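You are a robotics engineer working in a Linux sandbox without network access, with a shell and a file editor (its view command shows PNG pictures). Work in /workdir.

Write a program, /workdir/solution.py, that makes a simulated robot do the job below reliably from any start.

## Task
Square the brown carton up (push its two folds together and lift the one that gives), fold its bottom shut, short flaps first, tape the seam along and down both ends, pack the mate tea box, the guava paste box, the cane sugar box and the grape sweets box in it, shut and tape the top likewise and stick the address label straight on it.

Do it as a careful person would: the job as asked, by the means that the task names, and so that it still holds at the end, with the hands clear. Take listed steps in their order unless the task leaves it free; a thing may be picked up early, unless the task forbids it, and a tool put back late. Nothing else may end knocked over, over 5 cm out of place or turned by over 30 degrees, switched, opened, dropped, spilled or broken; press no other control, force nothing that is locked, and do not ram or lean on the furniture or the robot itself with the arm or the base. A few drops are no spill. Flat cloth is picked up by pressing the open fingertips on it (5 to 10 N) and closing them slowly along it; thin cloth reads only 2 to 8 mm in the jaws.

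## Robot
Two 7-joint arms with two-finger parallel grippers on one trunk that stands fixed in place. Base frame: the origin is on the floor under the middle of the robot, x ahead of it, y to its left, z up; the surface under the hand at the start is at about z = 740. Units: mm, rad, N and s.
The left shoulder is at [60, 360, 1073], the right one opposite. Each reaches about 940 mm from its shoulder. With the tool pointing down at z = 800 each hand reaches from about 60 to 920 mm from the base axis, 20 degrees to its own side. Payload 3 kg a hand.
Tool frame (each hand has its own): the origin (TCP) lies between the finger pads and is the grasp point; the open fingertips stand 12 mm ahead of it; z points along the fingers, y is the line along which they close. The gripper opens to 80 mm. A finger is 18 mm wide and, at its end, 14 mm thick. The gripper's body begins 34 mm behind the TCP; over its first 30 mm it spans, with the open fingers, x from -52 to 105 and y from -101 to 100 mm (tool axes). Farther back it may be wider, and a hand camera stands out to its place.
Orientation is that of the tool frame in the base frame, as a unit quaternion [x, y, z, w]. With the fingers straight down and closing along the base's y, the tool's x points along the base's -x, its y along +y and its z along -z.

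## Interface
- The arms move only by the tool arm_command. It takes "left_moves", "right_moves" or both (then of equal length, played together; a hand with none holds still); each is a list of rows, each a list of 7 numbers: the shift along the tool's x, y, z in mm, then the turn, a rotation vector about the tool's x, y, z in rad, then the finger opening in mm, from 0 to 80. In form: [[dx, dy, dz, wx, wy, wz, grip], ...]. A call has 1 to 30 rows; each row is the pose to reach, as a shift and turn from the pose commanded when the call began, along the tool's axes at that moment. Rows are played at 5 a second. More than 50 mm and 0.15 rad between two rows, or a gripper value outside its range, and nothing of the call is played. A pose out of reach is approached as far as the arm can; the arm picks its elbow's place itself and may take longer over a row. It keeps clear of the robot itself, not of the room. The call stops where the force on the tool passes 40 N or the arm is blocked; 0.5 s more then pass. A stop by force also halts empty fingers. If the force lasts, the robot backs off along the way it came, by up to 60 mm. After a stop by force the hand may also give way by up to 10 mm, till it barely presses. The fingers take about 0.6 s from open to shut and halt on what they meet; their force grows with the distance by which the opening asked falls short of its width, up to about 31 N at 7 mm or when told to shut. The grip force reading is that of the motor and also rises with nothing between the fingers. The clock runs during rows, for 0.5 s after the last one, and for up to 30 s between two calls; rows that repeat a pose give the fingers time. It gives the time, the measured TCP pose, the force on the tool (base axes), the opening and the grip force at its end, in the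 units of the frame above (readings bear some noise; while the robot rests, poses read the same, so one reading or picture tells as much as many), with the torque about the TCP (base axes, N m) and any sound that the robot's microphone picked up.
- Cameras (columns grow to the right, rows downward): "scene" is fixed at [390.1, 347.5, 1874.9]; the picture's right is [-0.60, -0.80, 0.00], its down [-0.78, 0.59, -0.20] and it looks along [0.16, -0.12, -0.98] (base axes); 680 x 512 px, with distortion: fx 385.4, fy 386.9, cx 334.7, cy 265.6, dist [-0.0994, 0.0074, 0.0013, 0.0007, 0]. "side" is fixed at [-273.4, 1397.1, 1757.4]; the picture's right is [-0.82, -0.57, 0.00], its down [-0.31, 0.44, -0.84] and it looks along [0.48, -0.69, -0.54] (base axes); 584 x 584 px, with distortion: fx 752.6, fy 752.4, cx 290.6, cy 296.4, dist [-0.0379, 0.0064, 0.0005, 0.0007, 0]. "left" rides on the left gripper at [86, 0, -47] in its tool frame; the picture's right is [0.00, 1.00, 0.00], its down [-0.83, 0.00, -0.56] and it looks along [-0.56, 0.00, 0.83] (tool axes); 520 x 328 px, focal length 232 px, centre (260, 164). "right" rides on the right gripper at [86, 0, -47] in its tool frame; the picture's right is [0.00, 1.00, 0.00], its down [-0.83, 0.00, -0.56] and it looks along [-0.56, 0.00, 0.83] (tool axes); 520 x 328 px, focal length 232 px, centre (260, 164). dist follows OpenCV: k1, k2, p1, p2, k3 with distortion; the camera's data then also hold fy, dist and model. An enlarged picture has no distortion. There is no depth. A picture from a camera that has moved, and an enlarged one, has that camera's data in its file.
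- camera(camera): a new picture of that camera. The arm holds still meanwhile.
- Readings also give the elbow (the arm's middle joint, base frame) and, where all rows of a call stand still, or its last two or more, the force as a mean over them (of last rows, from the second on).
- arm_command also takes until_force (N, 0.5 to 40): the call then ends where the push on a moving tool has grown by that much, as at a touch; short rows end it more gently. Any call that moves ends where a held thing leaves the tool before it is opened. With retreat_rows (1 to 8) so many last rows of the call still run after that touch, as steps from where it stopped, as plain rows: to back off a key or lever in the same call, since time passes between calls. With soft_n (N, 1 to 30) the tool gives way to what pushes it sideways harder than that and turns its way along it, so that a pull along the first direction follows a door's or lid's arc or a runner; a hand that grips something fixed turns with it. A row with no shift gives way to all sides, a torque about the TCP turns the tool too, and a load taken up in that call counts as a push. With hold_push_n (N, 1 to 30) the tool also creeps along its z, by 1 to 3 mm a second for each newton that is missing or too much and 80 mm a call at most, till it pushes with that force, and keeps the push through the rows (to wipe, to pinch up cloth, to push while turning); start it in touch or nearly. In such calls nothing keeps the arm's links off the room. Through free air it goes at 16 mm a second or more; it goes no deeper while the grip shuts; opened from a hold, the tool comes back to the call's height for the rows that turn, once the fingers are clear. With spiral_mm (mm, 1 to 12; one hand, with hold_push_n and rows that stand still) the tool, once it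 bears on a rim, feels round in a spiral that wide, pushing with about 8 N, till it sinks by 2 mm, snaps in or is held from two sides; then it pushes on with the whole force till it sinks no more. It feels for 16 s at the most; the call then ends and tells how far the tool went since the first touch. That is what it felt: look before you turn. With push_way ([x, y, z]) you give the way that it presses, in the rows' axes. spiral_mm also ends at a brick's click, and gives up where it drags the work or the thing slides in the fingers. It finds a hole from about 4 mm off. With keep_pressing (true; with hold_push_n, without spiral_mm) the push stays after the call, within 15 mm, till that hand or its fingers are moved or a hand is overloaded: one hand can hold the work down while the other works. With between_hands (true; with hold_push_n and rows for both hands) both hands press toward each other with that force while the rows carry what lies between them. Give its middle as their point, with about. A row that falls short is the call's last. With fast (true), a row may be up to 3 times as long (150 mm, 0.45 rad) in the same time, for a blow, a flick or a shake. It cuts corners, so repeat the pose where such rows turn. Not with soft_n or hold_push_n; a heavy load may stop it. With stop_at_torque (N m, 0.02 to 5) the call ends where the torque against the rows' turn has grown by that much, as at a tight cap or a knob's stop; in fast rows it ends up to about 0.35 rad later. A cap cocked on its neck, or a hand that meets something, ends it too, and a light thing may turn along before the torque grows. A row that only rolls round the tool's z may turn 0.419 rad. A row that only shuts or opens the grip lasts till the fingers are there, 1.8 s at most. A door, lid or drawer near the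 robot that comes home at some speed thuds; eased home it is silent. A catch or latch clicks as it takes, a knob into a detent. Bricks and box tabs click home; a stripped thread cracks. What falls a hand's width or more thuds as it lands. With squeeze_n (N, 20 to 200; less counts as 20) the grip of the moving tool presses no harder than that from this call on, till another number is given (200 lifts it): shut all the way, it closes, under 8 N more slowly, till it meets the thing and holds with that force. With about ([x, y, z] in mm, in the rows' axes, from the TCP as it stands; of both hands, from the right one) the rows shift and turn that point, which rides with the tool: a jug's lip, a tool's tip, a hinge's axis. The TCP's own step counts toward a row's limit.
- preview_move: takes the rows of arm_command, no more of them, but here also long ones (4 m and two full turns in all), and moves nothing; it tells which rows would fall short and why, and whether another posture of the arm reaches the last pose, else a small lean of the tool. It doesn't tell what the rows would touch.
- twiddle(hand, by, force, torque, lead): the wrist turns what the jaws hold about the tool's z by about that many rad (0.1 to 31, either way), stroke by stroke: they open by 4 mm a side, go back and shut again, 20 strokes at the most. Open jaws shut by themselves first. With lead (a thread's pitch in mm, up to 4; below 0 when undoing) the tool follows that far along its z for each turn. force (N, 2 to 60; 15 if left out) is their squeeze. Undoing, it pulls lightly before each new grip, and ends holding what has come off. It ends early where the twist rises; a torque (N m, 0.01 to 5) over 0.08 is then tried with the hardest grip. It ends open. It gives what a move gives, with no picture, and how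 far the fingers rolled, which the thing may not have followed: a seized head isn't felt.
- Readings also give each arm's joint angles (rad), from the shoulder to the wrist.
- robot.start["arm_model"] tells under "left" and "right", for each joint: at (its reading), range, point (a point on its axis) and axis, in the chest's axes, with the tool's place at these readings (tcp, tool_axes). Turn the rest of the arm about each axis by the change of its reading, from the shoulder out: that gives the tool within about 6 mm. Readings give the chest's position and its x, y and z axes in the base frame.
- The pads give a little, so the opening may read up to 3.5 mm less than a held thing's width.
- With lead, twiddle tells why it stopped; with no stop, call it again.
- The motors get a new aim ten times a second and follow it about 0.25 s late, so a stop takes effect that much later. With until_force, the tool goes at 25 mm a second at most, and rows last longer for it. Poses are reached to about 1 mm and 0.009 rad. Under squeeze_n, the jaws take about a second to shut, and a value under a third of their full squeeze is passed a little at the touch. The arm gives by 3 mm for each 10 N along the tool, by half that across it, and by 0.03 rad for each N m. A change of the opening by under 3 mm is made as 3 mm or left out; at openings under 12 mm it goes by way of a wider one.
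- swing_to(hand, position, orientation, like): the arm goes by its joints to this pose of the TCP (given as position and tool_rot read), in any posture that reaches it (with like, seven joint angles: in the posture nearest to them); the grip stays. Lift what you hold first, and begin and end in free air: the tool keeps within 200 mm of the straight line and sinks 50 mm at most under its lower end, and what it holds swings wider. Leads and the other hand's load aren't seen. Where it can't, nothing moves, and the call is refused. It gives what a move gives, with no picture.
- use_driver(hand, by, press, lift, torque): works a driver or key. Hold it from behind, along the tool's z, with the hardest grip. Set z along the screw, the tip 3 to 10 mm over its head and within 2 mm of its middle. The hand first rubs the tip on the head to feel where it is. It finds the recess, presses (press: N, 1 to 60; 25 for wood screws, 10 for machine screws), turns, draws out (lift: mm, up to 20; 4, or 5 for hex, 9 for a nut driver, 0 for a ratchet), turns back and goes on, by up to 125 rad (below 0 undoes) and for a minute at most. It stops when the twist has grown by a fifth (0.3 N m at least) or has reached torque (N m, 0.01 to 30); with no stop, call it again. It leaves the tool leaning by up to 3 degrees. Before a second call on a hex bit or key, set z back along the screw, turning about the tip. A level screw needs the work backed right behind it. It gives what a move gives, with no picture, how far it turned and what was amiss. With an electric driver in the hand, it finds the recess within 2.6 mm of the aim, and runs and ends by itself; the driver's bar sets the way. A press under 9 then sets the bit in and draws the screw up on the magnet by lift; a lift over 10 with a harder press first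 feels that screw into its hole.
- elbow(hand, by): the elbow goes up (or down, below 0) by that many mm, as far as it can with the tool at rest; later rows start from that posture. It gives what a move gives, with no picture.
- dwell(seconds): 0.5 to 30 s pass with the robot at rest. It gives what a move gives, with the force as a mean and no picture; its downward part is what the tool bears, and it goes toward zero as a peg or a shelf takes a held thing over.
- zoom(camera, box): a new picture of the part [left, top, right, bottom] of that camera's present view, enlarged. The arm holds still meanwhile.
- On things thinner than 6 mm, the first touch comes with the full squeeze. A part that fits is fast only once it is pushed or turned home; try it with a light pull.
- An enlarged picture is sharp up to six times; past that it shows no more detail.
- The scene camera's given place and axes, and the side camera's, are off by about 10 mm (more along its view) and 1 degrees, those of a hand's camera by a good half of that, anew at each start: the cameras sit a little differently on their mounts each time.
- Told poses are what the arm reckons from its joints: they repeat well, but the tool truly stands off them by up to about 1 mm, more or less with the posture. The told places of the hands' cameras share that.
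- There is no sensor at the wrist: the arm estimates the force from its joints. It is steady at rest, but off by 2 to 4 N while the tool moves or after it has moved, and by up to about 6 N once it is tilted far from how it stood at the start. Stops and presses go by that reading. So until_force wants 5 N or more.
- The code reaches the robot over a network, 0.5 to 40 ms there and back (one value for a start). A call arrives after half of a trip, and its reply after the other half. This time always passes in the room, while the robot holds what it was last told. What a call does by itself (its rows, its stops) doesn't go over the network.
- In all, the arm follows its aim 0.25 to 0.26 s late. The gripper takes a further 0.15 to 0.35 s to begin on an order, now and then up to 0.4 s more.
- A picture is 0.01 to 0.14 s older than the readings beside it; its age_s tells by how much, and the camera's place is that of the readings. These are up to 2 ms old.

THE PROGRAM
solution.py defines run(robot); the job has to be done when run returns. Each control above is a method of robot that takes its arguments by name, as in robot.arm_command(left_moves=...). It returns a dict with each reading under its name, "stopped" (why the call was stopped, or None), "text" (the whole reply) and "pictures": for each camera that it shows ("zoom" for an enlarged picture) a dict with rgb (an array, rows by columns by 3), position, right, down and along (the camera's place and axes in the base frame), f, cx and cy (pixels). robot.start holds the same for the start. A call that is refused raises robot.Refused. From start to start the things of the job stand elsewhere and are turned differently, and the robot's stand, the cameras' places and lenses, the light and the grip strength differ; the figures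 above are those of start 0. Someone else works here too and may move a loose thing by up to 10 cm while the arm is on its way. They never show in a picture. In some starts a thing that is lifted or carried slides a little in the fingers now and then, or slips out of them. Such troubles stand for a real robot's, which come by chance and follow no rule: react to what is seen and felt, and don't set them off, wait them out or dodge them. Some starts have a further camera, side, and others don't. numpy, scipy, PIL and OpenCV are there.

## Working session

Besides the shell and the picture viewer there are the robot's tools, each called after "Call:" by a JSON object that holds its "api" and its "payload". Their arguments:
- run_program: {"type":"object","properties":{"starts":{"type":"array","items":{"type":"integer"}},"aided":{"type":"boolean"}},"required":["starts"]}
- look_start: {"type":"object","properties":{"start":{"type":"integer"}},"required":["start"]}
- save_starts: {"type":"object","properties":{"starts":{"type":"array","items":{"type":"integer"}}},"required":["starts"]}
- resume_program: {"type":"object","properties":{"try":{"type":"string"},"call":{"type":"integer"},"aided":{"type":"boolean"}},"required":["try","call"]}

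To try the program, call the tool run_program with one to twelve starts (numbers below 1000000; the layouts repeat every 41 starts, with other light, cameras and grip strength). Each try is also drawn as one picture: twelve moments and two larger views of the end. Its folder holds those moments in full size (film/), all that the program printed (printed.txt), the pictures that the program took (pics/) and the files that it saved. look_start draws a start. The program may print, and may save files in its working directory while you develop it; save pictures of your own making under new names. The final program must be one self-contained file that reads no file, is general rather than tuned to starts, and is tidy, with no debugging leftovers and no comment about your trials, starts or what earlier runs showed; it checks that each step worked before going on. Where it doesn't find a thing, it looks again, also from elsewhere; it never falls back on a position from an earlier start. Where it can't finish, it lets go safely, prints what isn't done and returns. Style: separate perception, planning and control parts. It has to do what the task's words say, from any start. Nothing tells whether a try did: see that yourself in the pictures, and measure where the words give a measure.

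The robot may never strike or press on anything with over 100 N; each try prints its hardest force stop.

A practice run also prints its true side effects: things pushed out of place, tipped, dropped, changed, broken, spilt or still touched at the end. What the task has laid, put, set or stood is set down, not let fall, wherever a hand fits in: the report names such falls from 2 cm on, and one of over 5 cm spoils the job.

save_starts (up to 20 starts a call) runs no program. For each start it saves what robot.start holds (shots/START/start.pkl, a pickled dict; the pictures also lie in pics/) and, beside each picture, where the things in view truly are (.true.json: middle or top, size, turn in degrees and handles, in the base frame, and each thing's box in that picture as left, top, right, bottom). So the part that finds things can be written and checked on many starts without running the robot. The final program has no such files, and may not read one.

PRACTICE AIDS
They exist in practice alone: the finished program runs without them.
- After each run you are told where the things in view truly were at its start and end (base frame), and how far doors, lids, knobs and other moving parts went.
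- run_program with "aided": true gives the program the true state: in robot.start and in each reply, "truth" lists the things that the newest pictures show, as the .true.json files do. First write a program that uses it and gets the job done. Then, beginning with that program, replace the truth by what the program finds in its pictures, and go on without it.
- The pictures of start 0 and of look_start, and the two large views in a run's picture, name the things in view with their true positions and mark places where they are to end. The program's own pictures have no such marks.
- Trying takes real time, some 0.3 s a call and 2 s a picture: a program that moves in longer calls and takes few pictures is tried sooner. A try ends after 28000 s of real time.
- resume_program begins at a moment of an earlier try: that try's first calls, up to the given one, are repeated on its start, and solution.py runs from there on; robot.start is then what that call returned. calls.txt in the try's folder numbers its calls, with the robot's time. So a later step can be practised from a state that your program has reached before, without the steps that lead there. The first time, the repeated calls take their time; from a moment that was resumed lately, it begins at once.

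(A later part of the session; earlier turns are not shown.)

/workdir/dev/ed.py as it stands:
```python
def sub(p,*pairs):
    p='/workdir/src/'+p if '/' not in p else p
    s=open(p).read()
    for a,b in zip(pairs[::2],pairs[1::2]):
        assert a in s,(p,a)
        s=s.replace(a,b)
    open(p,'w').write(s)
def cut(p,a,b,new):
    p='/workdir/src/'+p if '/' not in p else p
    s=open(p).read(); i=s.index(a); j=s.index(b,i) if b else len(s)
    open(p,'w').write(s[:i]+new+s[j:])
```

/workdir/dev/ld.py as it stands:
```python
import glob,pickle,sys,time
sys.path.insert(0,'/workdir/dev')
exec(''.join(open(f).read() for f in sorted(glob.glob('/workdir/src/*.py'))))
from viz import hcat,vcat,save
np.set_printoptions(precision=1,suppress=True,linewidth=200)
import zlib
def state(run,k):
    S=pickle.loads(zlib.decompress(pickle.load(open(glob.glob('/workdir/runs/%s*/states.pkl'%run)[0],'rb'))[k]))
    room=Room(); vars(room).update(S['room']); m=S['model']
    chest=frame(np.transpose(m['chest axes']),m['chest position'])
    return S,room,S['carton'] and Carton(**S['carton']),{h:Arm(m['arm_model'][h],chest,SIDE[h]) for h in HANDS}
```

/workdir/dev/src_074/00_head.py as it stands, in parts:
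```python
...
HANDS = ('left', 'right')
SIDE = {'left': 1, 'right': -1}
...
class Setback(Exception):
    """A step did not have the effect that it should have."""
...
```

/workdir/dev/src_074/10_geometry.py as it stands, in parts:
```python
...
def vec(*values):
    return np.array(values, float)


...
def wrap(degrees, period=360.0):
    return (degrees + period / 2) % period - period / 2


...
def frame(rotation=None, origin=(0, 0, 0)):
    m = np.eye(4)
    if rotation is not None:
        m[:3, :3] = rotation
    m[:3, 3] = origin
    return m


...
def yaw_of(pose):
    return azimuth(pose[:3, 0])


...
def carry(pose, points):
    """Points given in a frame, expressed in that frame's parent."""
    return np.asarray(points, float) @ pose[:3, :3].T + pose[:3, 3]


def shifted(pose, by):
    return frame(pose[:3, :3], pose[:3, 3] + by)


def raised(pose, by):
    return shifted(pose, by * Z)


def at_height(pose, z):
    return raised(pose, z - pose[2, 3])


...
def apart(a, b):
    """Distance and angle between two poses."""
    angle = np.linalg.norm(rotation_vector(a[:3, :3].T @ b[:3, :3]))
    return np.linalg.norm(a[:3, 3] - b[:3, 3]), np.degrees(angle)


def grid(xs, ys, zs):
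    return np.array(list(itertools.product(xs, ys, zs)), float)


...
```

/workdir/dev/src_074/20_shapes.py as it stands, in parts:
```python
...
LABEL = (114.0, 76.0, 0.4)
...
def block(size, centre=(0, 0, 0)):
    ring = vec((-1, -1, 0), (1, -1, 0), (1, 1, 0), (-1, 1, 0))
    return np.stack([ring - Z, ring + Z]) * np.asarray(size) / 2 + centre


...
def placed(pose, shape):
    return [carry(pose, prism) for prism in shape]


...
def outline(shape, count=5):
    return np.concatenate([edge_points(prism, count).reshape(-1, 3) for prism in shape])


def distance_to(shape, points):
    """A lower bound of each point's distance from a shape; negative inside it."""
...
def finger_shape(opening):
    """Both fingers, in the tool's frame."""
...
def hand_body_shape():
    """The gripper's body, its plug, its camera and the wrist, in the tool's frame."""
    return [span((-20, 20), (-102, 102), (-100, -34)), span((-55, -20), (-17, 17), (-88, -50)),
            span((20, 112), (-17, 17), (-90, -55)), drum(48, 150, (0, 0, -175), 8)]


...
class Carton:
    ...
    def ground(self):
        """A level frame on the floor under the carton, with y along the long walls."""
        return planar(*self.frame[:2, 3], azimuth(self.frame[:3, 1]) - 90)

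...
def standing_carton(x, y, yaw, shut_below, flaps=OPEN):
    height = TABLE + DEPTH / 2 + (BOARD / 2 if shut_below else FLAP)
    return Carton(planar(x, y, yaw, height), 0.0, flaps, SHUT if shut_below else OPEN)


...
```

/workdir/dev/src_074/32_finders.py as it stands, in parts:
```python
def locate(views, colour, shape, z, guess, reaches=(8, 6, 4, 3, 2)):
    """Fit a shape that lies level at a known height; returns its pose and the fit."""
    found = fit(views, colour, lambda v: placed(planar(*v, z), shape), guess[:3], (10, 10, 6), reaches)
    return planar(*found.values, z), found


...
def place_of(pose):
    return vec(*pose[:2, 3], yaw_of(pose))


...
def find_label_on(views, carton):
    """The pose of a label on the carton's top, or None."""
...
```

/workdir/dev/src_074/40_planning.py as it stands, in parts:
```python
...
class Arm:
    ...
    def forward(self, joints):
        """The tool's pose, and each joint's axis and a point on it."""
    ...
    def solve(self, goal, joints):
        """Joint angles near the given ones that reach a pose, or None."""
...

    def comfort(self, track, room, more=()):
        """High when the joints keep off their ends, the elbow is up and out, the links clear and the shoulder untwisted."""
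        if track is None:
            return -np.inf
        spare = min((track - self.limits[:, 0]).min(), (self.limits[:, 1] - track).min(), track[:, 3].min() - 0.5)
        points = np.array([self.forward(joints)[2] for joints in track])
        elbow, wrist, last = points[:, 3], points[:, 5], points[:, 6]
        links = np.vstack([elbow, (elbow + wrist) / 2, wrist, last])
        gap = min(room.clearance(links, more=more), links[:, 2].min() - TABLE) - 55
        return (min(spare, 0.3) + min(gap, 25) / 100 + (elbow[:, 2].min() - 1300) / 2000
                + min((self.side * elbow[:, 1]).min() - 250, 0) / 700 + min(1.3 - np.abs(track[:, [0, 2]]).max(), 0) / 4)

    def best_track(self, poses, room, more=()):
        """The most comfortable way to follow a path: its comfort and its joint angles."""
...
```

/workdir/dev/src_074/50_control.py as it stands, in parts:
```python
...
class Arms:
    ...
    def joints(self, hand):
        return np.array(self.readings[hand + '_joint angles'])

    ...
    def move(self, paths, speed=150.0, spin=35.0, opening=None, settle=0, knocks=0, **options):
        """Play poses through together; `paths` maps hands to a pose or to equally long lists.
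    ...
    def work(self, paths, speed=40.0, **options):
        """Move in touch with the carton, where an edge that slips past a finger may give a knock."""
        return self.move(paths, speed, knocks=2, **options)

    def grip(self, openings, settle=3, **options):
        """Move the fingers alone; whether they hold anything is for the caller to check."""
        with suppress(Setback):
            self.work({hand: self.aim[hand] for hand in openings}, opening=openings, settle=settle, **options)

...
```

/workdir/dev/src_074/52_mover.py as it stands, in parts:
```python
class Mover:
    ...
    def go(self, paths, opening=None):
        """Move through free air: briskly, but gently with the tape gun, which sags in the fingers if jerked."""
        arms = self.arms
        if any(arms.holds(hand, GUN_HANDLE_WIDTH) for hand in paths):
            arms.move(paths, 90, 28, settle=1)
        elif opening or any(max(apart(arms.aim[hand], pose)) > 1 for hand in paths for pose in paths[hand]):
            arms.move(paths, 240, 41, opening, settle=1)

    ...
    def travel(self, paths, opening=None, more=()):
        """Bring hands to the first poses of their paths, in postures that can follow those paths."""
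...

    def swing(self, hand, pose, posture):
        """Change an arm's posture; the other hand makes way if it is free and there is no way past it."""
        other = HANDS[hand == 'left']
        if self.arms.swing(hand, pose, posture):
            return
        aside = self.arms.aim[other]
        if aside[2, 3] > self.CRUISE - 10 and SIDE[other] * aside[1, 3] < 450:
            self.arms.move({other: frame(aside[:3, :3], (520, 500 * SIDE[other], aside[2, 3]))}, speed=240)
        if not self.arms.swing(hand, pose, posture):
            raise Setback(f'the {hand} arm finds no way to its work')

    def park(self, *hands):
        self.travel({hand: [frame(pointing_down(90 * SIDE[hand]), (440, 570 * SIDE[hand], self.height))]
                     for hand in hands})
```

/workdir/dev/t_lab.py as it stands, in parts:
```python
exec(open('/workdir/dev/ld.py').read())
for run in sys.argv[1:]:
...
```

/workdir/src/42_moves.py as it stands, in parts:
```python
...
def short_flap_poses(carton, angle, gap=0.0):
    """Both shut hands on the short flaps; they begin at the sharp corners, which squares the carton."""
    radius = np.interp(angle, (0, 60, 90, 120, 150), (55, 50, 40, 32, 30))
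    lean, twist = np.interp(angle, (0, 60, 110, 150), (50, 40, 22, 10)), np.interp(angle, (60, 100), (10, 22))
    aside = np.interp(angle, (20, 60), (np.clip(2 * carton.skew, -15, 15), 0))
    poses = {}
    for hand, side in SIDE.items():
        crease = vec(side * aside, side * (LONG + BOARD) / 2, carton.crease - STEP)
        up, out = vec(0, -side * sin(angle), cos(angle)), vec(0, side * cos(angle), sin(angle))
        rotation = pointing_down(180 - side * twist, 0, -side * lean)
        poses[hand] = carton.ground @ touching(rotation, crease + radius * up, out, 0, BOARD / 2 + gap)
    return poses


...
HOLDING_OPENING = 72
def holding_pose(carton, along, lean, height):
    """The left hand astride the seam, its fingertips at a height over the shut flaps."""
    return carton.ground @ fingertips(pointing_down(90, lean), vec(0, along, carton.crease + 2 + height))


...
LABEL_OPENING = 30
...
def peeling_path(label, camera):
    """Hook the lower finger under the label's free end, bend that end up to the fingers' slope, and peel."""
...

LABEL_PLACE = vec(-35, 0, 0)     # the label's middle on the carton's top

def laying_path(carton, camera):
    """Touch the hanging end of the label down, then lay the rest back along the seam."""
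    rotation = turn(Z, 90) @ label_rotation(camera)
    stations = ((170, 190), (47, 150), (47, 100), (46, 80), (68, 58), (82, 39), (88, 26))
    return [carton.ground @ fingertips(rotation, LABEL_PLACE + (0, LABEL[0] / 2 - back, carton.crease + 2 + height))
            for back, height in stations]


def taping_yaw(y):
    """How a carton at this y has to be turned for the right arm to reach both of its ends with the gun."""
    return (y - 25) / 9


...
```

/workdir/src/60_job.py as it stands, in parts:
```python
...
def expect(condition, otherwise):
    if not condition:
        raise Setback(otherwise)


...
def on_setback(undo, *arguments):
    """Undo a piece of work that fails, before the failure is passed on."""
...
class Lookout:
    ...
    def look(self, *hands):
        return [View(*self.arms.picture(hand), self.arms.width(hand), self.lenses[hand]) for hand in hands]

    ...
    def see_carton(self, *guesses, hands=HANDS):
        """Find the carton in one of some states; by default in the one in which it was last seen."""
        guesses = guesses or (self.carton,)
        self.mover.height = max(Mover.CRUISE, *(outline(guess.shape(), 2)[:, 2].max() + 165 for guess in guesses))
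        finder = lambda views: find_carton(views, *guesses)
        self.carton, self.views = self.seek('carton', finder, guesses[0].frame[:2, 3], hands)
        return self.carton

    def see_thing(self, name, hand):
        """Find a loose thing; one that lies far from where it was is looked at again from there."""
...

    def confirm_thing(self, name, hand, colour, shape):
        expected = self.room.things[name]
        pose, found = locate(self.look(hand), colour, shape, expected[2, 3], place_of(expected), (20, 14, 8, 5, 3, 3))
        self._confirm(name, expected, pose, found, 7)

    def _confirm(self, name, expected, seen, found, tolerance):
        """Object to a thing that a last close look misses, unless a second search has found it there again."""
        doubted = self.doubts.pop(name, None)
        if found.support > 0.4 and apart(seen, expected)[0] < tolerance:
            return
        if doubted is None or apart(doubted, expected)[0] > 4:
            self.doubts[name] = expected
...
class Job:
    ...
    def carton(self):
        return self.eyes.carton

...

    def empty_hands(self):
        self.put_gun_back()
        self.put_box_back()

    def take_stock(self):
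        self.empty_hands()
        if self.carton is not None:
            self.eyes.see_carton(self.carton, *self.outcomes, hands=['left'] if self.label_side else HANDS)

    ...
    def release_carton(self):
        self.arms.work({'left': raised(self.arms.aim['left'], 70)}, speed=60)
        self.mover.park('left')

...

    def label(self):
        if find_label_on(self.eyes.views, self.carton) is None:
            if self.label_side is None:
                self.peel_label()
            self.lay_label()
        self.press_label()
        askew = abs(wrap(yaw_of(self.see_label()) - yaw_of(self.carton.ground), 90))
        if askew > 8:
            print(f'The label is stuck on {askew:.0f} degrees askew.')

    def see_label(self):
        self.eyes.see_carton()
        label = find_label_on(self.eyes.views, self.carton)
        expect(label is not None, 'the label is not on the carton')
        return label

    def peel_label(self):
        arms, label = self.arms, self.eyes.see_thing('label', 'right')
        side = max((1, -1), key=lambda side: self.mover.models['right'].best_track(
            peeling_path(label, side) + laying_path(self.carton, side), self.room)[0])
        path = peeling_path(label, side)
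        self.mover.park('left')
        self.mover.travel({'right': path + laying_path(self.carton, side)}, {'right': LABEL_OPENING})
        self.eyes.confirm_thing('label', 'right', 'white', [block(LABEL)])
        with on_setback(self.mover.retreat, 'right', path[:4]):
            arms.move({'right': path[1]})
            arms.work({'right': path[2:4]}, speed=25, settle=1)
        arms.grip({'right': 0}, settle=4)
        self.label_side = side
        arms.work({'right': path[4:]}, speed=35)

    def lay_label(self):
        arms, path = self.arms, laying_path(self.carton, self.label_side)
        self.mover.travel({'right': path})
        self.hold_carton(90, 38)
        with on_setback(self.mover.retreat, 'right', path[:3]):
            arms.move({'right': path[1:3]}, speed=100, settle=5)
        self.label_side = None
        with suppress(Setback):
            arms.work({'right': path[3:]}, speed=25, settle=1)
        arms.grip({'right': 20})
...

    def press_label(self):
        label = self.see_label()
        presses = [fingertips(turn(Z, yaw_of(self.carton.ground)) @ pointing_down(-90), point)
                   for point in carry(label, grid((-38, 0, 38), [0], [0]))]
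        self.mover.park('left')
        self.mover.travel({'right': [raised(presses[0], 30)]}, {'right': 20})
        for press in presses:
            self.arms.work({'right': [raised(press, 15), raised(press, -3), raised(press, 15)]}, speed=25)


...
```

View /workdir/dev/m.png

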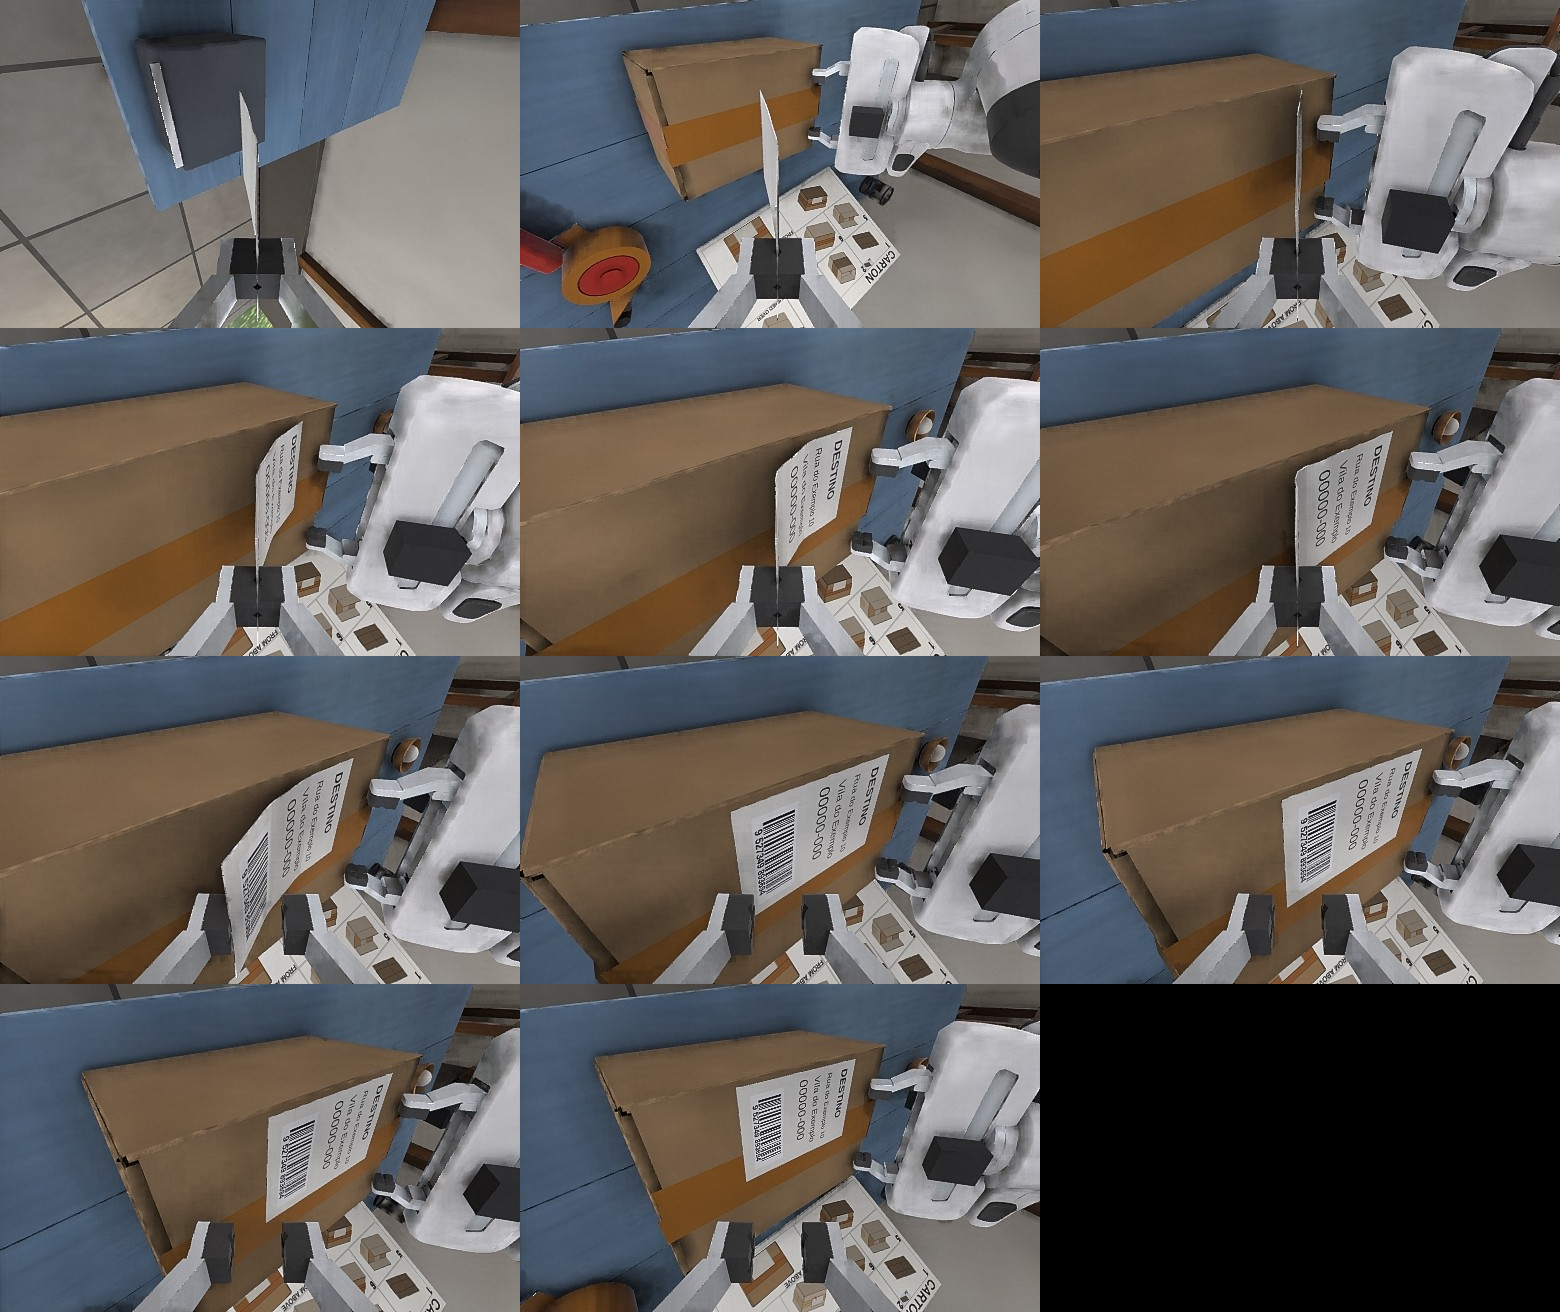

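```bash
cd /workdir && awk '/^== 2 /{f=1} /^== 4/{f=0} f' runs/075_start8/log.txt | grep -v "cam \|sync" | sed -E 's/ t90//; s/\(the readings.*stop\)//; s/; the comm.*//; s/the force on the tool passed its limit//' | tail -32 | cut -c1-250; grep -h "stopped in" runs/075_start{16,18,22}/log.txt | sed -E 's/ t90//; s/\(the readings.*stop\)//; s/; the comm.*//; s/the force on the tool passed its limit//' | grep -v "changed by" | cut -c1-250
```

```text
#82 124s shut/fold_short_flaps L[597  94 956] F[ 0.4 -0.1  5.5] w0 R[600 -63 956] F[ 0.9 -1.5  4.8] w0 | C[520  22 876] y-96 w94 bb=-9 fb=-10 lb=79 rb=76 stopped in row 17 (left hand):  at 43 N  (hand on the other arm)
   SETBACK stopped in row 17 (left hand):  at 43 N  (hand on the other arm)
#83 125s _run_module_as_main/stand_back L[597  94 993] F[ 1.1  0.5 -0.8] w0 | C[520  22 876] y-96 w94 bb=-9 fb=-10 lb=48 rb=77 
#84 127s stand_back/rise L[ 598   93 1194] F[ 0.7 -0.8 -1.3] w0 | C[520  22 876] y-96 w94 bb=-9 fb=-10 lb=43 rb=77 
#85 129s _run_module_as_main/stand_back R[599 -62 994] F[ 0.3 -2.7 -3.9] w0 | C[519  39 876] y-97 w91 bb=-9 fb=-10 lb=43 rb=43 
#86 131s stand_back/rise R[ 602  -61 1194] F[ 1.6 -4.7 -3.3] w0 | C[519  39 876] y-97 w91 bb=-9 fb=-10 lb=43 rb=43 
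#87 132s travel/rise L[ 598   94 1197] F[0.9 2.8 3.2] w0 R[ 601  -61 1196] F[ 1.7 -4.9 -2.8] w0 | C[519  39 876] y-97 w91 bb=-9 fb=-10 lb=43 rb=43 
#90 134s look_from/travel L[ 572  206 1178] F[ 0.  -0.2  0.6] w80 q[ 0.  -0.1  0.3  1.9 -0.1  1.4 -1.2] R[ 571 -171 1178] F[ 0.5  0.4 -2.2] w80 q[ 0.3 -0.   0.1  1.8 -0.1  1.4 -1.2] | C[519  39 876] y-97 w91 bb=-9 fb=-10 lb=43 rb=43 
   carton [594.4  33.3  -6.3] skew -0.0 [-7.9 -8.7 44.4  1.8] sup 0.68/794 moved [ 2.5 15.8 -5.8] err[-0.9  2.7  0.5] 0.7 | C[519  39 876] y-97 w91 bb=-9 fb=-10 lb=43 rb=43
   carton [594.5  33.8  -6.3] skew -0.5 [-8.  -8.7 88.  88. ] sup 0.58/737 moved [ 2.6 16.4 -5.9] err[-0.8  3.9  0.5] 0.7 | C[519  39 876] y-97 w91 bb=-9 fb=-10 lb=43 rb=43
   carton [610.   29.4 -38.9] skew -3.6 [ 0.4 13.1  1.1  1.7] sup 0.22/210 moved [ 2.  -6.6  7.6] err[34.3 42.2  0.5] -31.9 | C[519  39 876] y-97 w91 bb=-9 fb=-10 lb=43 rb=43
   carton [594.5  33.9  -6.3] skew -0.5 [-7.9 -8.7 88.  88. ] sup 0.58/741 moved [2.6 0.5 0.1] err[-0.8  4.1  0.5] 0.7 | C[519  39 876] y-97 w91 bb=-9 fb=-10 lb=43 rb=43
== 3 shutting the bottom (after call 92)
#95 140s fold_short_flaps/travel L[ 612  189 1224] F[ 1.2  0.2 -0.5] w0 q[-0.1  0.1  0.1  1.7  0.8  1.6 -0.3] R[ 579 -123 1223] F[ 1.  -4.1 -1.3] w0 q[ 0.2 -0.1 -0.   1.9  0.9  1.3 -0.1] | C[519  39 876] y-97 w91 bb=-9 fb=-10 lb=43 rb=43 
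#96 142s fold_short_flaps/travel L[613 189 995] F[ 1.4 -0.2 -0.9] w0 q[-0.1  0.3  0.2  2.   0.9  1.3 -0.6] R[ 580 -122  993] F[1.1 0.  2.6] w0 q[ 0.2  0.2  0.   2.2  1.1  1.  -0.6] | C[519  39 876] y-97 w91 bb=-9 fb=-10 lb=43 rb=43 
   carton [595.8  32.1  -5.7] skew 0.8 [-4.3 -8.7 45.2 -1.6] sup 0.50/1310 moved [ 1.4 -1.1  0.5] err[ 0.3 -0.3  0.5] 1.3 | C[519  39 876] y-97 w91 bb=-9 fb=-10 lb=43 rb=43
#99 143s shut/fold_short_flaps L[610 167 995] F[ 2.1 -1.2  0.1] w0 R[ 582 -102  994] F[-0.5 -1.1 -1. ] w0 | C[519  39 876] y-97 w91 bb=-9 fb=-10 lb=43 rb=43 
#100 148s shut/fold_short_flaps L[605 120 928] F[0.8 9.3 5.3] w0 R[588 -52 927] F[ -1.5 -10.1   6.5] w0 | C[522  40 876] y-97 w91 bb=-9 fb=-10 lb=155 rb=149 
#101 159s fold_short_flaps/wait dwell L[605 120 928] F[0.6 9.  4.8] w0 R[588 -53 927] F[ -1.3 -10.4   6.1] w0 | C[522  40 876] y-97 w91 bb=-9 fb=-10 lb=156 rb=151 
#102 161s shut/fold_short_flaps L[605 114 983] F[ 0.  -1.2 -0.8] w0 R[587 -47 982] F[ 2.5 -0.1 -2. ] w0 | C[521  41 876] y-97 w91 bb=-9 fb=-10 lb=94 rb=91 
#103 163s travel/rise L[ 604  114 1212] F[ 1.6 -1.1 -0.7] w0 R[ 588  -48 1210] F[ 2.6 -1.   0. ] w0 | C[521  41 876] y-97 w91 bb=-9 fb=-10 lb=94 rb=91 
#106 166s look_from/travel L[ 574  224 1178] F[ 0.4 -1.   1.2] w80 q[ 0.1 -0.1  0.2  1.9 -0.1  1.4 -1.3] R[ 575 -156 1177] F[-0.2 -0.5 -0.9] w80 q[ 0.4 -0.   0.   1.8 -0.1  1.4 -1.2] | C[521  41 876] y-97 w91 bb=-9 fb=-10 lb=94 rb=91 
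   carton [596.4  32.6  -6.4] skew 0.3 [-7.7 -8.  87.5 87.5] sup 0.78/920 moved [ 2.  -0.7 -0.2] err[-0.9 -0.2  0.5] 0.6 | C[521  41 876] y-97 w91 bb=-9 fb=-10 lb=94 rb=91
#111 170s fold_long_flaps/travel L[ 709   60 1178] F[ 1.4  1.1 -0.2] w80 q[ 0.2  0.6  0.4  0.9 -0.2  1.6 -2.7] R[ 484    6 1177] F[ 1.  -1.5 -1.7] w80 q[ 0.5 -0.   0.2  1.8  0.   1.3  0.8] | C[521  41 876] y-97 w91 bb=-9 fb=-10 lb=94 rb=91 
#112 171s fold_long_flaps/travel L[ 709   60 1007] F[-0.4  0.3 -1.7] w80 q[ 0.2  0.6  0.4  1.4 -0.2  1.2 -2.7] R[ 484    5 1006] F[-0.5  0.3 -1.6] w80 q[ 0.5  0.1  0.2  2.1 -0.   0.9  0.8] | C[521  41 876] y-97 w91 bb=-9 fb=-10 lb=94 rb=91 
   carton [597.5  32.5  -9.8] skew 0.1 [-7.4 -7.3 87.5 87.5] sup 0.74/693 moved [ 1.1 -0.  -3.3] err[0.8 4.5 0.5] -2.8 | C[521  41 876] y-97 w91 bb=-9 fb=-10 lb=94 rb=91
#115 177s shut/fold_long_flaps L[639  67 955] F[-5.2  0.3  7.5] w80 R[552  -2 957] F[ 3.9 -0.8  9.5] w80 | C[520  41 876] y-96 w89 bb=85 fb=85 lb=94 rb=91 
#116 182s fold_long_flaps/wait dwell L[639  67 955] F[-4.9  0.2  7.1] w80 R[551  -2 956] F[ 3.9 -0.3  8.3] w80 | C[520  41 876] y-96 w89 bb=85 fb=86 lb=94 rb=91 
#117 183s shut/fold_long_flaps L[ 667   65 1002] F[ 1.1 -0.5 -0.9] w80 R[527   0 999] F[ 0.3 -0.8 -2.1] w80 | C[520  41 876] y-96 w90 bb=48 fb=48 lb=94 rb=91 
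#118 185s travel/rise L[ 666   64 1153] F[ 0.7 -0.1 -0.4] w80 R[ 526    1 1152] F[ 0.2 -0.9 -1.1] w80 | C[520  41 876] y-96 w90 bb=48 fb=48 lb=94 rb=91 
#121 188s look_from/travel L[ 576  223 1153] F[ 0.4 -0.5 -0.2] w80 q[-1.  -0.2  1.2  1.9  0.1  1.3 -1.4] R[ 577 -158 1151] F[ 0.6  0.2 -1.9] w80 q[ 0.4 -0.   0.   1.9 -0.1  1.3 -1.2] | C[520  41 876] y-96 w90 bb=48 fb=48 lb=94 rb=91 
   carton [595.9  32.4  -5.6] skew -1.4 [47.9 46.2 90.  89.9] sup 0.89/1268 moved [-0.5 -0.2  0.8] err[-0.3  0.8  0.5] 0.4 | C[520  41 876] y-96 w90 bb=48 fb=48 lb=94 rb=91
#54 62s square/push_folds L[623 158 854] F[-0.1  2.3 -1.4] w30 R[ 644 -153  860] F[-0.4 -2.5  0.3] w30 | C[651  50 793] y-86 t28 w80  stopped in row 3 (right hand):  at 40 N 
#39 48s square/push_folds L[611 103 847] F[ 0.6  0.8 -0.4] w30 R[ 610 -221  856] F[ 0.9 -2.5  0.9] w30 | C[576  -8 790] y-90 t26 w73  stopped in row 4 (right hand):  at 40 N 
#93 126s shut/fold_short_flaps L[588  42 964] F[-1.6  1.3  3.5] w10 R[ 575 -105  965] F[-0.6 -1.8  4.7] w0 | C[506 -18 876] y-101 w94 bb=-8 fb=-6 lb=72 rb=66 stopped in row 20 (left hand):  at 47 N 
```

```bash
cd /workdir && for s in 8 22; do awk '/^== 2 /{f=1} /SETBACK|fold_long/{f=0} f' runs/075_start$s/log.txt | grep -v "cam \|sync" | sed -E 's/ t90//; s/\(the readings.*stop\)//; s/; the comm.*//; s/the force on the tool passed its limit//' | awk '/stand_up\/let_go|let_go/{g=1} g' | grep -v "let_go\|look_from\|travel/rise" | head -14| cut -c1-250; echo; done; for s in 11 8 15 16 17 18 19 21 22 23 24 25; do echo -n "$s: "; awk '/^== 3 /{print p; exit} /carton \[/{if($0~/sup 0.[5-9]/)p=$0}' runs/075_start$s/log.txt | sed -E 's/moved.*\|//' | cut -c1-150; done
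```

```text
   carton [591.9  17.4  -0.5] skew -7.8 [2.3 0.7 1.1 1.7] sup 0.77/905 moved [1.9 2.4 0.7] err[-0.1  0.3  0.5] 0.5 | C[516  28 876] y-91 w82 
== 3 shutting the bottom (after call 72)
#75 110s fold_short_flaps/travel L[ 580  175 1224] F[ 2.2  0.5 -1.9] w0 q[-0.2 -0.   0.3  1.9  0.9  1.5 -0.3] R[ 609 -140 1224] F[-0.5 -2.4  0.1] w0 q[ 0.1  0.1  0.   1.8  0.9  1.4 -0.2] | C[516  28 876] y-91 w82  
#76 112s fold_short_flaps/travel L[580 175 995] F[ 0.9 -0.7 -1.9] w0 q[-0.2  0.2  0.3  2.1  0.9  1.1 -0.6] R[ 608 -139  994] F[ 0.4 -1.3 -0.3] w0 q[ 0.1  0.3  0.1  2.   1.   1.1 -0.6] | C[516  28 876] y-91 w82  
   carton [592.7  17.4   0.6] skew -8.7 [-3.2 -0.3 -0.6  3.8] sup 0.69/1457 moved [ 0.7 -0.   1.1] err[ 0.6 -0.1  0.5] 1.6 | C[516  28 876] y-91 w82 
#79 113s shut/fold_short_flaps L[580 153 994] F[ 2.1 -0.7 -0.5] w0 R[ 608 -118  994] F[ 0.3 -0.8  1.5] w0 | C[515  29 876] y-91 w82  
#80 117s shut/fold_short_flaps L[599  94 964] F[-2.1  4.3  5.1] w0 R[601 -60 964] F[ 1.8 -6.7  4. ] w0 | C[521  17 876] y-96 w96 bb=-10 fb=-10 lb=67 rb=67 stopped in row 21 (left hand):  at 48 N  (hand on the other arm)
#81 120s shut/fold_short_flaps L[598  94 959] F[-0.4  2.5  6.1] w0 R[600 -61 959] F[ 3.6 -3.3  2.4] w0 | C[520  20 876] y-97 w95 bb=-10 fb=-9 lb=73 rb=72 stopped in row 11 (left hand):  at 43 N  (hand on the other arm)
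#82 124s shut/fold_short_flaps L[597  94 956] F[ 0.4 -0.1  5.5] w0 R[600 -63 956] F[ 0.9 -1.5  4.8] w0 | C[520  22 876] y-96 w94 bb=-9 fb=-10 lb=79 rb=76 stopped in row 17 (left hand):  at 43 N  (hand on the other arm)

   carton [575.5 -29.9  -6. ] skew -6.4 [1.9 0.3 1.2 1. ] sup 0.81/1138 moved [0.5 0.1 0.1] err[0.4 0.5 0.5] -0.0 | C[500 -14 876] y-96 w84 
== 3 shutting the bottom (after call 85)
#88 118s fold_short_flaps/travel L[ 581  127 1224] F[-0.5  0.6 -1.5] w0 q[-0.9  0.1  1.   1.8  0.8  1.5 -0.2] R[ 573 -187 1224] F[ 0.3 -1.4  0.1] w0 q[-0.  -0.1  0.1  2.   0.9  1.4 -0.2] | C[500 -14 876] y-96 w84  
#89 120s fold_short_flaps/travel L[580 127 994] F[ 0.  -0.7 -1.1] w0 q[-0.7  0.4  1.   2.1  0.7  1.  -0.5] R[ 573 -187  994] F[ 1.5 -0.9  0.1] w0 q[ 0.   0.1  0.1  2.2  1.   1.1 -0.6] | C[500 -14 876] y-96 w84  
   carton [575.8 -29.3  -6.3] skew -5.7 [ 1.9 -0.5 -2.4  5.3] sup 0.87/1830 moved [ 0.4  0.6 -0.3] err[0.7 0.5 0.5] -0.3 | C[500 -14 876] y-96 w84 
#92 121s shut/fold_short_flaps L[578 106 995] F[-0.4 -0.7 -0.8] w0 R[ 575 -166  995] F[ 0.5 -2.   0.1] w0 | C[500 -14 876] y-96 w84  
#93 126s shut/fold_short_flaps L[588  42 964] F[-1.6  1.3  3.5] w10 R[ 575 -105  965] F[-0.6 -1.8  4.7] w0 | C[506 -18 876] y-101 w94 bb=-8 fb=-6 lb=72 rb=66 stopped in row 20 (left hand):  at 47 N 
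#94 130s shut/fold_short_flaps L[587  57 925] F[0.9 9.5 4.3] w0 R[ 569 -117  928] F[-0.4 -8.4  9. ] w0 | C[503 -16 876] y-101 w92 bb=-8 fb=-6 lb=152 rb=160 
#95 140s fold_short_flaps/wait dwell L[587  57 925] F[1.1 9.7 4.5] w0 R[ 569 -116  928] F[ 0.  -8.1  8.3] w0 | C[503 -16 876] y-101 w92 bb=-8 fb=-6 lb=152 rb=160 
#96 142s shut/fold_short_flaps L[585  51 980] F[ 0.1  0.5 -0.1] w0 R[ 569 -111  980] F[ 0.  -0.3 -0.5] w0 | C[501 -15 876] y-101 w92 bb=-8 fb=-6 lb=92 rb=97 
   carton [576.6 -27.5 -11.2] skew 0.7 [-6.6 -6.  87.5 87.6] sup 0.79/1318 moved [ 1.1  2.3 -5.2] err[0.1 1.4 0.5] -0.2 | C[501 -15 876] y-101 w92 bb=-8 fb=-6 lb=92 rb=97

11:    carton [575.7  15.2  -1.1] skew -2.7 [ 1.  -0.  -1.3  0.3] sup 0.84/1268  C[499  21 876] y-91 t90 w87 
8:    carton [591.9  17.4  -0.5] skew -7.8 [2.3 0.7 1.1 1.7] sup 0.77/905  C[516  28 876] y-91 t90 w82 
15:    carton [576.1 -15.1  -4.4] skew -3.2 [ 2.4 -0.  -0.8 -0.4] sup 0.82/1198  C[499  -4 876] y-94 t90 w86 
16:    carton [575.   15.5  -0.9] skew -2.0 [ 0.2  1.  -0.7 -0.8] sup 0.79/1231  C[498  19 876] y-91 t90 w88 
17:    carton [576.   15.5  -1.3] skew -2.2 [ 1.4  0.5 -1.9  0.2] sup 0.80/1179  C[499  22 876] y-91 t90 w87 
18:    carton [560.4 -59.6  -9.4] skew -3.2 [ 1.4  0.1 -0.6  1.3] sup 0.83/1173  C[485 -43 876] y-100 t90 w88 
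19:    carton [573.8 -15.1  -4.7] skew -3.6 [ 1.6  1.1  0.8 -0.1] sup 0.78/1020  C[499  -6 876] y-94 t90 w86 
21:    carton [576.1 -15.4  -4. ] skew -4.6 [1.4 0.5 0.6 1. ] sup 0.84/1204  C[499  -4 876] y-94 t90 w85 
22:    carton [575.5 -29.9  -6. ] skew -6.4 [1.9 0.3 1.2 1. ] sup 0.81/1138  C[500 -14 876] y-96 t90 w84 
23:    carton [575.   15.2  -1. ] skew -2.4 [ 3.1  0.2  0.4 -0.3] sup 0.79/1163  C[498  20 876] y-91 t90 w87 
24:    carton [576.4  31.1   0.9] skew -4.0 [1.9 0.1 0.5 0.4] sup 0.84/1244  C[498  34 876] y-89 t90 w86 
25:    carton [576.3  15.   -1. ] skew -4.5 [ 2.6 -0.2 -0.   1.9] sup 0.81/1218  C[499  22 876] y-91 t90 w86 
```

```bash
cd /workdir && cat > dev/t_sf.py <<'E'
exec(open('/workdir/dev/ld.py').read())
for skew in (0,-3,-8,8):
    c=replace(standing_carton(590,15,0,False),skew=skew); out=[]
    for a in range(30,151,5):
        P=short_flap_poses(c,a); sh={h:placed(P[h],hand_body_shape()+finger_shape(0)) for h in HANDS}
        out.append('%d:%.0f'%(a,min(distance_to(sh['left'],outline(sh['right'],15)).min(),distance_to(sh['right'],outline(sh['left'],15)).min())))
    print(skew,*out)
for a in range(0,151,15): P=short_flap_poses(c,a); print(a,P['left'][:3,3],P['right'][:3,3],carry(P['left'],grid([0],(-102,102),(-34,-100))).round().tolist())
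E
python3 dev/t_sf.py
```

```text
0 30:66 35:58 40:50 45:43 50:37 55:32 60:28 65:22 70:17 75:13 80:9 85:5 90:2 95:-0 100:-1 105:-3 110:-3 115:-4 120:-4 125:-5 130:-6 135:-7 140:-7 145:-8 150:-8
-3 30:65 35:57 40:50 45:43 50:37 55:32 60:28 65:22 70:17 75:13 80:9 85:5 90:2 95:-0 100:-1 105:-3 110:-3 115:-4 120:-4 125:-5 130:-6 135:-7 140:-7 145:-8 150:-8
-8 30:63 35:56 40:49 45:42 50:36 55:32 60:28 65:22 70:17 75:13 80:9 85:5 90:2 95:-0 100:-1 105:-3 110:-3 115:-4 120:-4 125:-5 130:-6 135:-7 140:-7 145:-8 150:-8
8 30:63 35:56 40:49 45:42 50:36 55:32 60:28 65:22 70:17 75:13 80:9 85:5 90:2 95:-0 100:-1 105:-3 110:-3 115:-4 120:-4 125:-5 130:-6 135:-7 140:-7 145:-8 150:-8
0 [606.3 146.6 994.4] [ 576.3 -116.6  994.4] [[599.0, 108.0, 1094.0], [608.0, 157.0, 1137.0], [622.0, 237.0, 938.0], [631.0, 287.0, 981.0]]
15 [606.3 129.5 994.2] [576.3 -99.5 994.2] [[599.0, 86.0, 1092.0], [607.0, 134.0, 1137.0], [623.0, 222.0, 942.0], [631.0, 270.0, 987.0]]
30 [602.5 113.3 988.9] [580.  -83.3 988.9] [[594.0, 66.0, 1085.0], [602.0, 112.0, 1132.0], [619.0, 208.0, 941.0], [627.0, 254.0, 987.0]]
45 [596.8  99.6 979. ] [585.5 -69.6 979. ] [[588.0, 48.0, 1073.0], [595.0, 92.0, 1122.0], [614.0, 196.0, 935.0], [622.0, 240.0, 984.0]]
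60 [591.1  92.4 970.1] [591.1 -62.4 970.1] [[581.0, 37.0, 1062.0], [589.0, 79.0, 1112.0], [608.0, 191.0, 931.0], [616.0, 233.0, 981.0]]
75 [591.4  90.7 959.8] [591.4 -60.7 959.8] [[575.0, 28.0, 1046.0], [585.0, 64.0, 1100.0], [617.0, 191.0, 930.0], [627.0, 227.0, 984.0]]
90 [591.6  91.4 950.4] [591.6 -61.4 950.4] [[568.0, 23.0, 1030.0], [578.0, 53.0, 1087.0], [626.0, 191.0, 930.0], [636.0, 222.0, 988.0]]
105 [591.5  92.9 943.7] [591.5 -62.9 943.7] [[562.0, 19.0, 1016.0], [572.0, 44.0, 1076.0], [632.0, 192.0, 934.0], [642.0, 217.0, 994.0]]
120 [591.2  95.3 938.2] [591.2 -65.3 938.2] [[559.0, 16.0, 1004.0], [567.0, 36.0, 1066.0], [631.0, 195.0, 937.0], [640.0, 215.0, 1000.0]]
135 [590.9  96.2 931.8] [590.9 -66.2 931.8] [[557.0, 13.0, 990.0], [563.0, 28.0, 1054.0], [631.0, 196.0, 939.0], [637.0, 211.0, 1003.0]]
150 [590.7  98.7 925.4] [590.7 -68.7 925.4] [[555.0, 11.0, 977.0], [560.0, 22.0, 1042.0], [630.0, 197.0, 941.0], [635.0, 208.0, 1006.0]]
```

```bash
cd /workdir && for s in 11 8 15 16 17 18 19 21 22 23 24 25; do echo -n "$s: "; awk '/^== 3 /{f=1} /^== 4/{f=0} f' runs/075_start$s/log.txt | grep -E "shut/fold_short|shut/fold_long" | sed -E 's/.*(F\[[^]]*\]) w[0-9]+ R.*(F\[[^]]*\]).*\| C\[[^]]*\] (y-?[0-9]+) t90 (w[0-9]+)(.*)/\1\2\3 \4\5/; s/stopped.*/STOP/' | awk 'NR==1{sub(/.*\]/,"")} NR>2{sub(/.*\]/,"")} NR<=4{printf "%s | ", $0}'; echo; done | cut -c1-260
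```

```text
11: y-91 w87   | F[-2.1  9.2  4. ]F[-2.3 -7.6  7.8]y-93 w92 lb=150 rb=149  | y-93 w92 lb=91 rb=91  | y-93 w91 bb=85 fb=83 lb=91 rb=91  | 
8: y-91 w82   | F[-2.1  4.3  5.1]F[ 1.8 -6.7  4. ]y-96 w96 bb=-10 fb=-10 lb=67 rb=67 STOP | y-97 w95 bb=-10 fb=-9 lb=73 rb=72 STOP | y-96 w94 bb=-9 fb=-10 lb=79 rb=76 STOP | 
15: y-94 w86   | F[0.1 9.9 3. ]F[ -0.4 -11.3   3.3]y-96 w92 lb=150 rb=151  | y-96 w92 lb=92 rb=92  | y-95 w91 bb=85 fb=83 lb=92 rb=92  | 
16: y-91 w88   | F[ 0.  11.1  0.8]F[ -0.7 -12.2   5. ]y-93 w90 lb=149 rb=153  | y-93 w90 lb=91 rb=93  | y-93 w89 bb=85 fb=84 lb=91 rb=93  | 
17: y-91 w87   | F[-1.4 13.2  6. ]F[  0.  -13.1   5.9]y-94 w90 lb=147 rb=150  | y-94 w90 lb=90 rb=92  | y-93 w89 bb=85 fb=82 lb=90 rb=92  | 
18: y-100 w88   | F[ 2.2 12.5  3.5]F[ -2.6 -10.9   6. ]y-102 w92 lb=152 rb=146  | y-102 w92 lb=93 rb=89  | y-101 w91 bb=85 fb=82 lb=93 rb=89  | 
19: y-94 w86   | F[-0.4  6.   0.7]F[ -0.2 -10.2   5.5]y-97 w92 lb=150 rb=152  | y-97 w92 lb=91 rb=92  | y-97 w91 bb=85 fb=84 lb=91 rb=92  | 
21: y-94 w85   | F[2.8 8.8 8.5]F[ -0.3 -10.2   7.7]y-96 w92 lb=146 rb=155  | y-97 w92 lb=89 rb=94  | y-96 w92 bb=85 fb=83 lb=90 rb=94  | 
22: y-96 w84   | F[-1.6  1.3  3.5]F[-0.6 -1.8  4.7]y-101 w94 bb=-8 fb=-6 lb=72 rb=66 STOP | y-101 w92 bb=-8 fb=-6 lb=152 rb=160  | y-101 w92 bb=-8 fb=-6 lb=92 rb=97  | 
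23: y-91 w87   | F[-1.8 11.7  4.9]F[-3.3 -8.3  5.1]y-93 w91 lb=153 rb=146  | y-93 w91 lb=93 rb=89  | y-92 w90 bb=85 fb=81 lb=93 rb=89  | 
24: y-89 w86   | F[-3.2  8.   5.1]F[  0.6 -10.5   4.7]y-92 w91 lb=148 rb=150  | y-92 w91 lb=90 rb=92  | y-91 w90 bb=85 fb=82 lb=90 rb=92  | 
25: y-91 w86   | F[-1.2 10.3  4.3]F[ 1.4 -9.   5.2]y-94 w92 lb=149 rb=150  | y-94 w92 lb=91 rb=92  | y-93 w91 bb=85 fb=82 lb=91 rb=92  | 
```

```bash
cd /workdir && python3 - <<'E'
exec(open('dev/ed.py').read())
sub('src/42_moves.py',"np.clip(2 * carton.skew, -15, 15)","np.clip(1.3 * carton.skew, -15, 15)",
'''def taping_yaw(y):''','''def plan_peeling(label, carton, room, arm):
    """The side for the hand's camera and the way to the label, with the way on to the carton if that suits the arm."""
    options = [(side, peeling_path(label, side) + onward, penalty)
               for side in (1, -1) for onward, penalty in ((laying_path(carton, side), 0), ([], 0.35))]
    return max(options, key=lambda option: arm.best_track(option[1], room)[0] - option[2])[:2]


def taping_yaw(y):''',
"LABEL_PLACE = vec(-35, 0, 0) ","LABEL_PLACE = vec(-32, 0, 0) ")
sub('src/40_planning.py','''    def comfort(self, track''','''    def stages(self, joints, posture, height):
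        """Poses and postures on the way between two postures, with the tool kept up to a height."""
        for between in np.linspace(joints, posture, 5)[1:-1]:
            pose = self.forward(between)[0]
            pose = at_height(pose, max(pose[2, 3], height))
            between = self.solve(pose, between)
            if between is not None:
                yield pose, between

    def comfort(self, track''')
cut('src/52_mover.py','    def swing(self, hand, pose, posture):','    def park(','''    def swing(self, hand, pose, posture):
        """Change an arm's posture. Failing a direct way, the other hand makes room, then the arm goes in stages."""
        arms, other = self.arms, HANDS[hand == 'left']
        if arms.swing(hand, pose, posture):
            return
        aside = arms.aim[other]
        if aside[2, 3] > self.CRUISE - 10 and SIDE[other] * aside[1, 3] < 450:
            arms.move({other: frame(aside[:3, :3], (520, 500 * SIDE[other], aside[2, 3]))}, speed=240)
            if arms.swing(hand, pose, posture):
                return
        for stage in self.models[hand].stages(arms.joints(hand), posture, self.height):
            if arms.swing(hand, *stage) and arms.swing(hand, pose, posture):
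                return
        raise Setback(f'the {hand} arm finds no way to its work')

''')
cut('src/60_job.py','    def label(self):','    def press_label(','''    def label(self):
        if find_label_on(self.eyes.views, self.carton) is None:
            if self.label_side is None:
                self.peel_label()
            self.lay_label()
        self.press_label()
        askew = abs(wrap(yaw_of(self.see_label()) - yaw_of(self.carton.ground), 90))
        if askew > 8:
            print(f'The label is stuck on {askew:.0f} degrees askew.')

    def see_label(self):
        self.eyes.see_carton(hands=self.free_hands())
        label = find_label_on(self.eyes.views, self.carton)
        expect(label is not None, 'the label is not on the carton')
        self.label_side = None
        return label

    def peel_label(self):
        arms, label = self.arms, self.eyes.see_thing('label', 'right')
        side, path = plan_peeling(label, self.carton, self.room, self.mover.models['right'])
        self.mover.park('left')
        self.mover.travel({'right': path}, {'right': LABEL_OPENING})
        self.eyes.confirm_thing('label', 'right', 'white', [block(LABEL)])
        with on_setback(self.mover.retreat, 'right', path[:4]):
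            arms.move({'right': path[1]})
            arms.work({'right': path[2:4]}, speed=25, settle=1)
        arms.grip({'right': 0}, settle=4)
        with suppress(Setback):
            arms.work({'right': path[4:6]}, speed=35)
        expect(not self.eyes.still_there('label', 'right', 'white', [block(LABEL)]), 'the label is still on its feeder')
        self.label_side = side

    def lay_label(self):
        """The glue clings to the lower finger, so the left hand pins the label down while the right one lets go."""
        arms, path = self.arms, laying_path(self.carton, self.label_side)
        pinning = [holding_pose(self.carton, along, 38, height) for along, height in ((90, 60), (90, 14), (40, 14), (40, -3))]
        self.mover.travel({'right': path}, {'right': 0})
        self.mover.travel({'left': pinning}, {'left': HOLDING_OPENING})
        with on_setback(self.mover.retreat, 'right', path[:3]):
            arms.move({'right': path[1:3]}, speed=100, settle=5)
        with suppress(Setback):
            arms.work({'right': path[3:]}, speed=25, settle=1)
        with suppress(Setback):
            arms.work({'left': pinning[1:3]})
            arms.work({'left': pinning[3]}, speed=15, settle=1)
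        arms.grip({'right': 20})
        arms.work({'right': shifted(arms.aim['right'], self.carton.ground[:3, :3] @ (0, -45, 0))}, speed=25)
        arms.work({'right': raised(arms.aim['right'], 50)}, speed=60)
        self.release_carton()
        self.mover.park('right')

''')
sub('src/60_job.py',"""self.eyes.see_carton(self.carton, *self.outcomes, hands=['left'] if self.label_side else HANDS)""","""self.eyes.see_carton(self.carton, *self.outcomes, hands=self.free_hands())""",
'''    def empty_hands(self):''','''    def free_hands(self):
        return ['left'] if self.label_side else HANDS

    def empty_hands(self):''',
'''    def confirm_thing(self, name, hand, colour, shape):
        expected = self.room.things[name]
        pose, found = locate(self.look(hand), colour, shape, expected[2, 3], place_of(expected), (20, 14, 8, 5, 3, 3))
        self._confirm(name, expected, pose, found, 7)
''','''    def confirm_thing(self, name, hand, colour, shape):
        self._confirm(name, self.room.things[name], *self._glance(name, hand, colour, shape), 7)

    def still_there(self, name, hand, colour, shape):
        pose, found = self._glance(name, hand, colour, shape)
        return found.support > 0.4 and apart(pose, self.room.things[name])[0] < 15

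    def _glance(self, name, hand, colour, shape):
        expected = self.room.things[name]
        return locate(self.look(hand), colour, shape, expected[2, 3], place_of(expected), (20, 14, 8, 5, 3, 3))
''')
E
sed -n '/^def find_label_on/,/^def /p' src/32_finders.py
```

```text
def find_label_on(views, carton):
    """The pose of a label on the carton's top, or None."""
    z, shape = carton.crease + 2, [block(LABEL)]
    guess = search(views, 'white', z, shape, range(0, 180, 6), around(carton.frame, 140))
    pose, found = locate(views, 'white', shape, z, guess)
    on_top = np.all(np.abs((inverse(carton.ground) @ pose)[:2, 3]) < (HALF_SHORT, HALF_LONG))
    return pose if on_top and guess[3] > 0.3 and found.support > 0.4 else None


def find_label(views):
```

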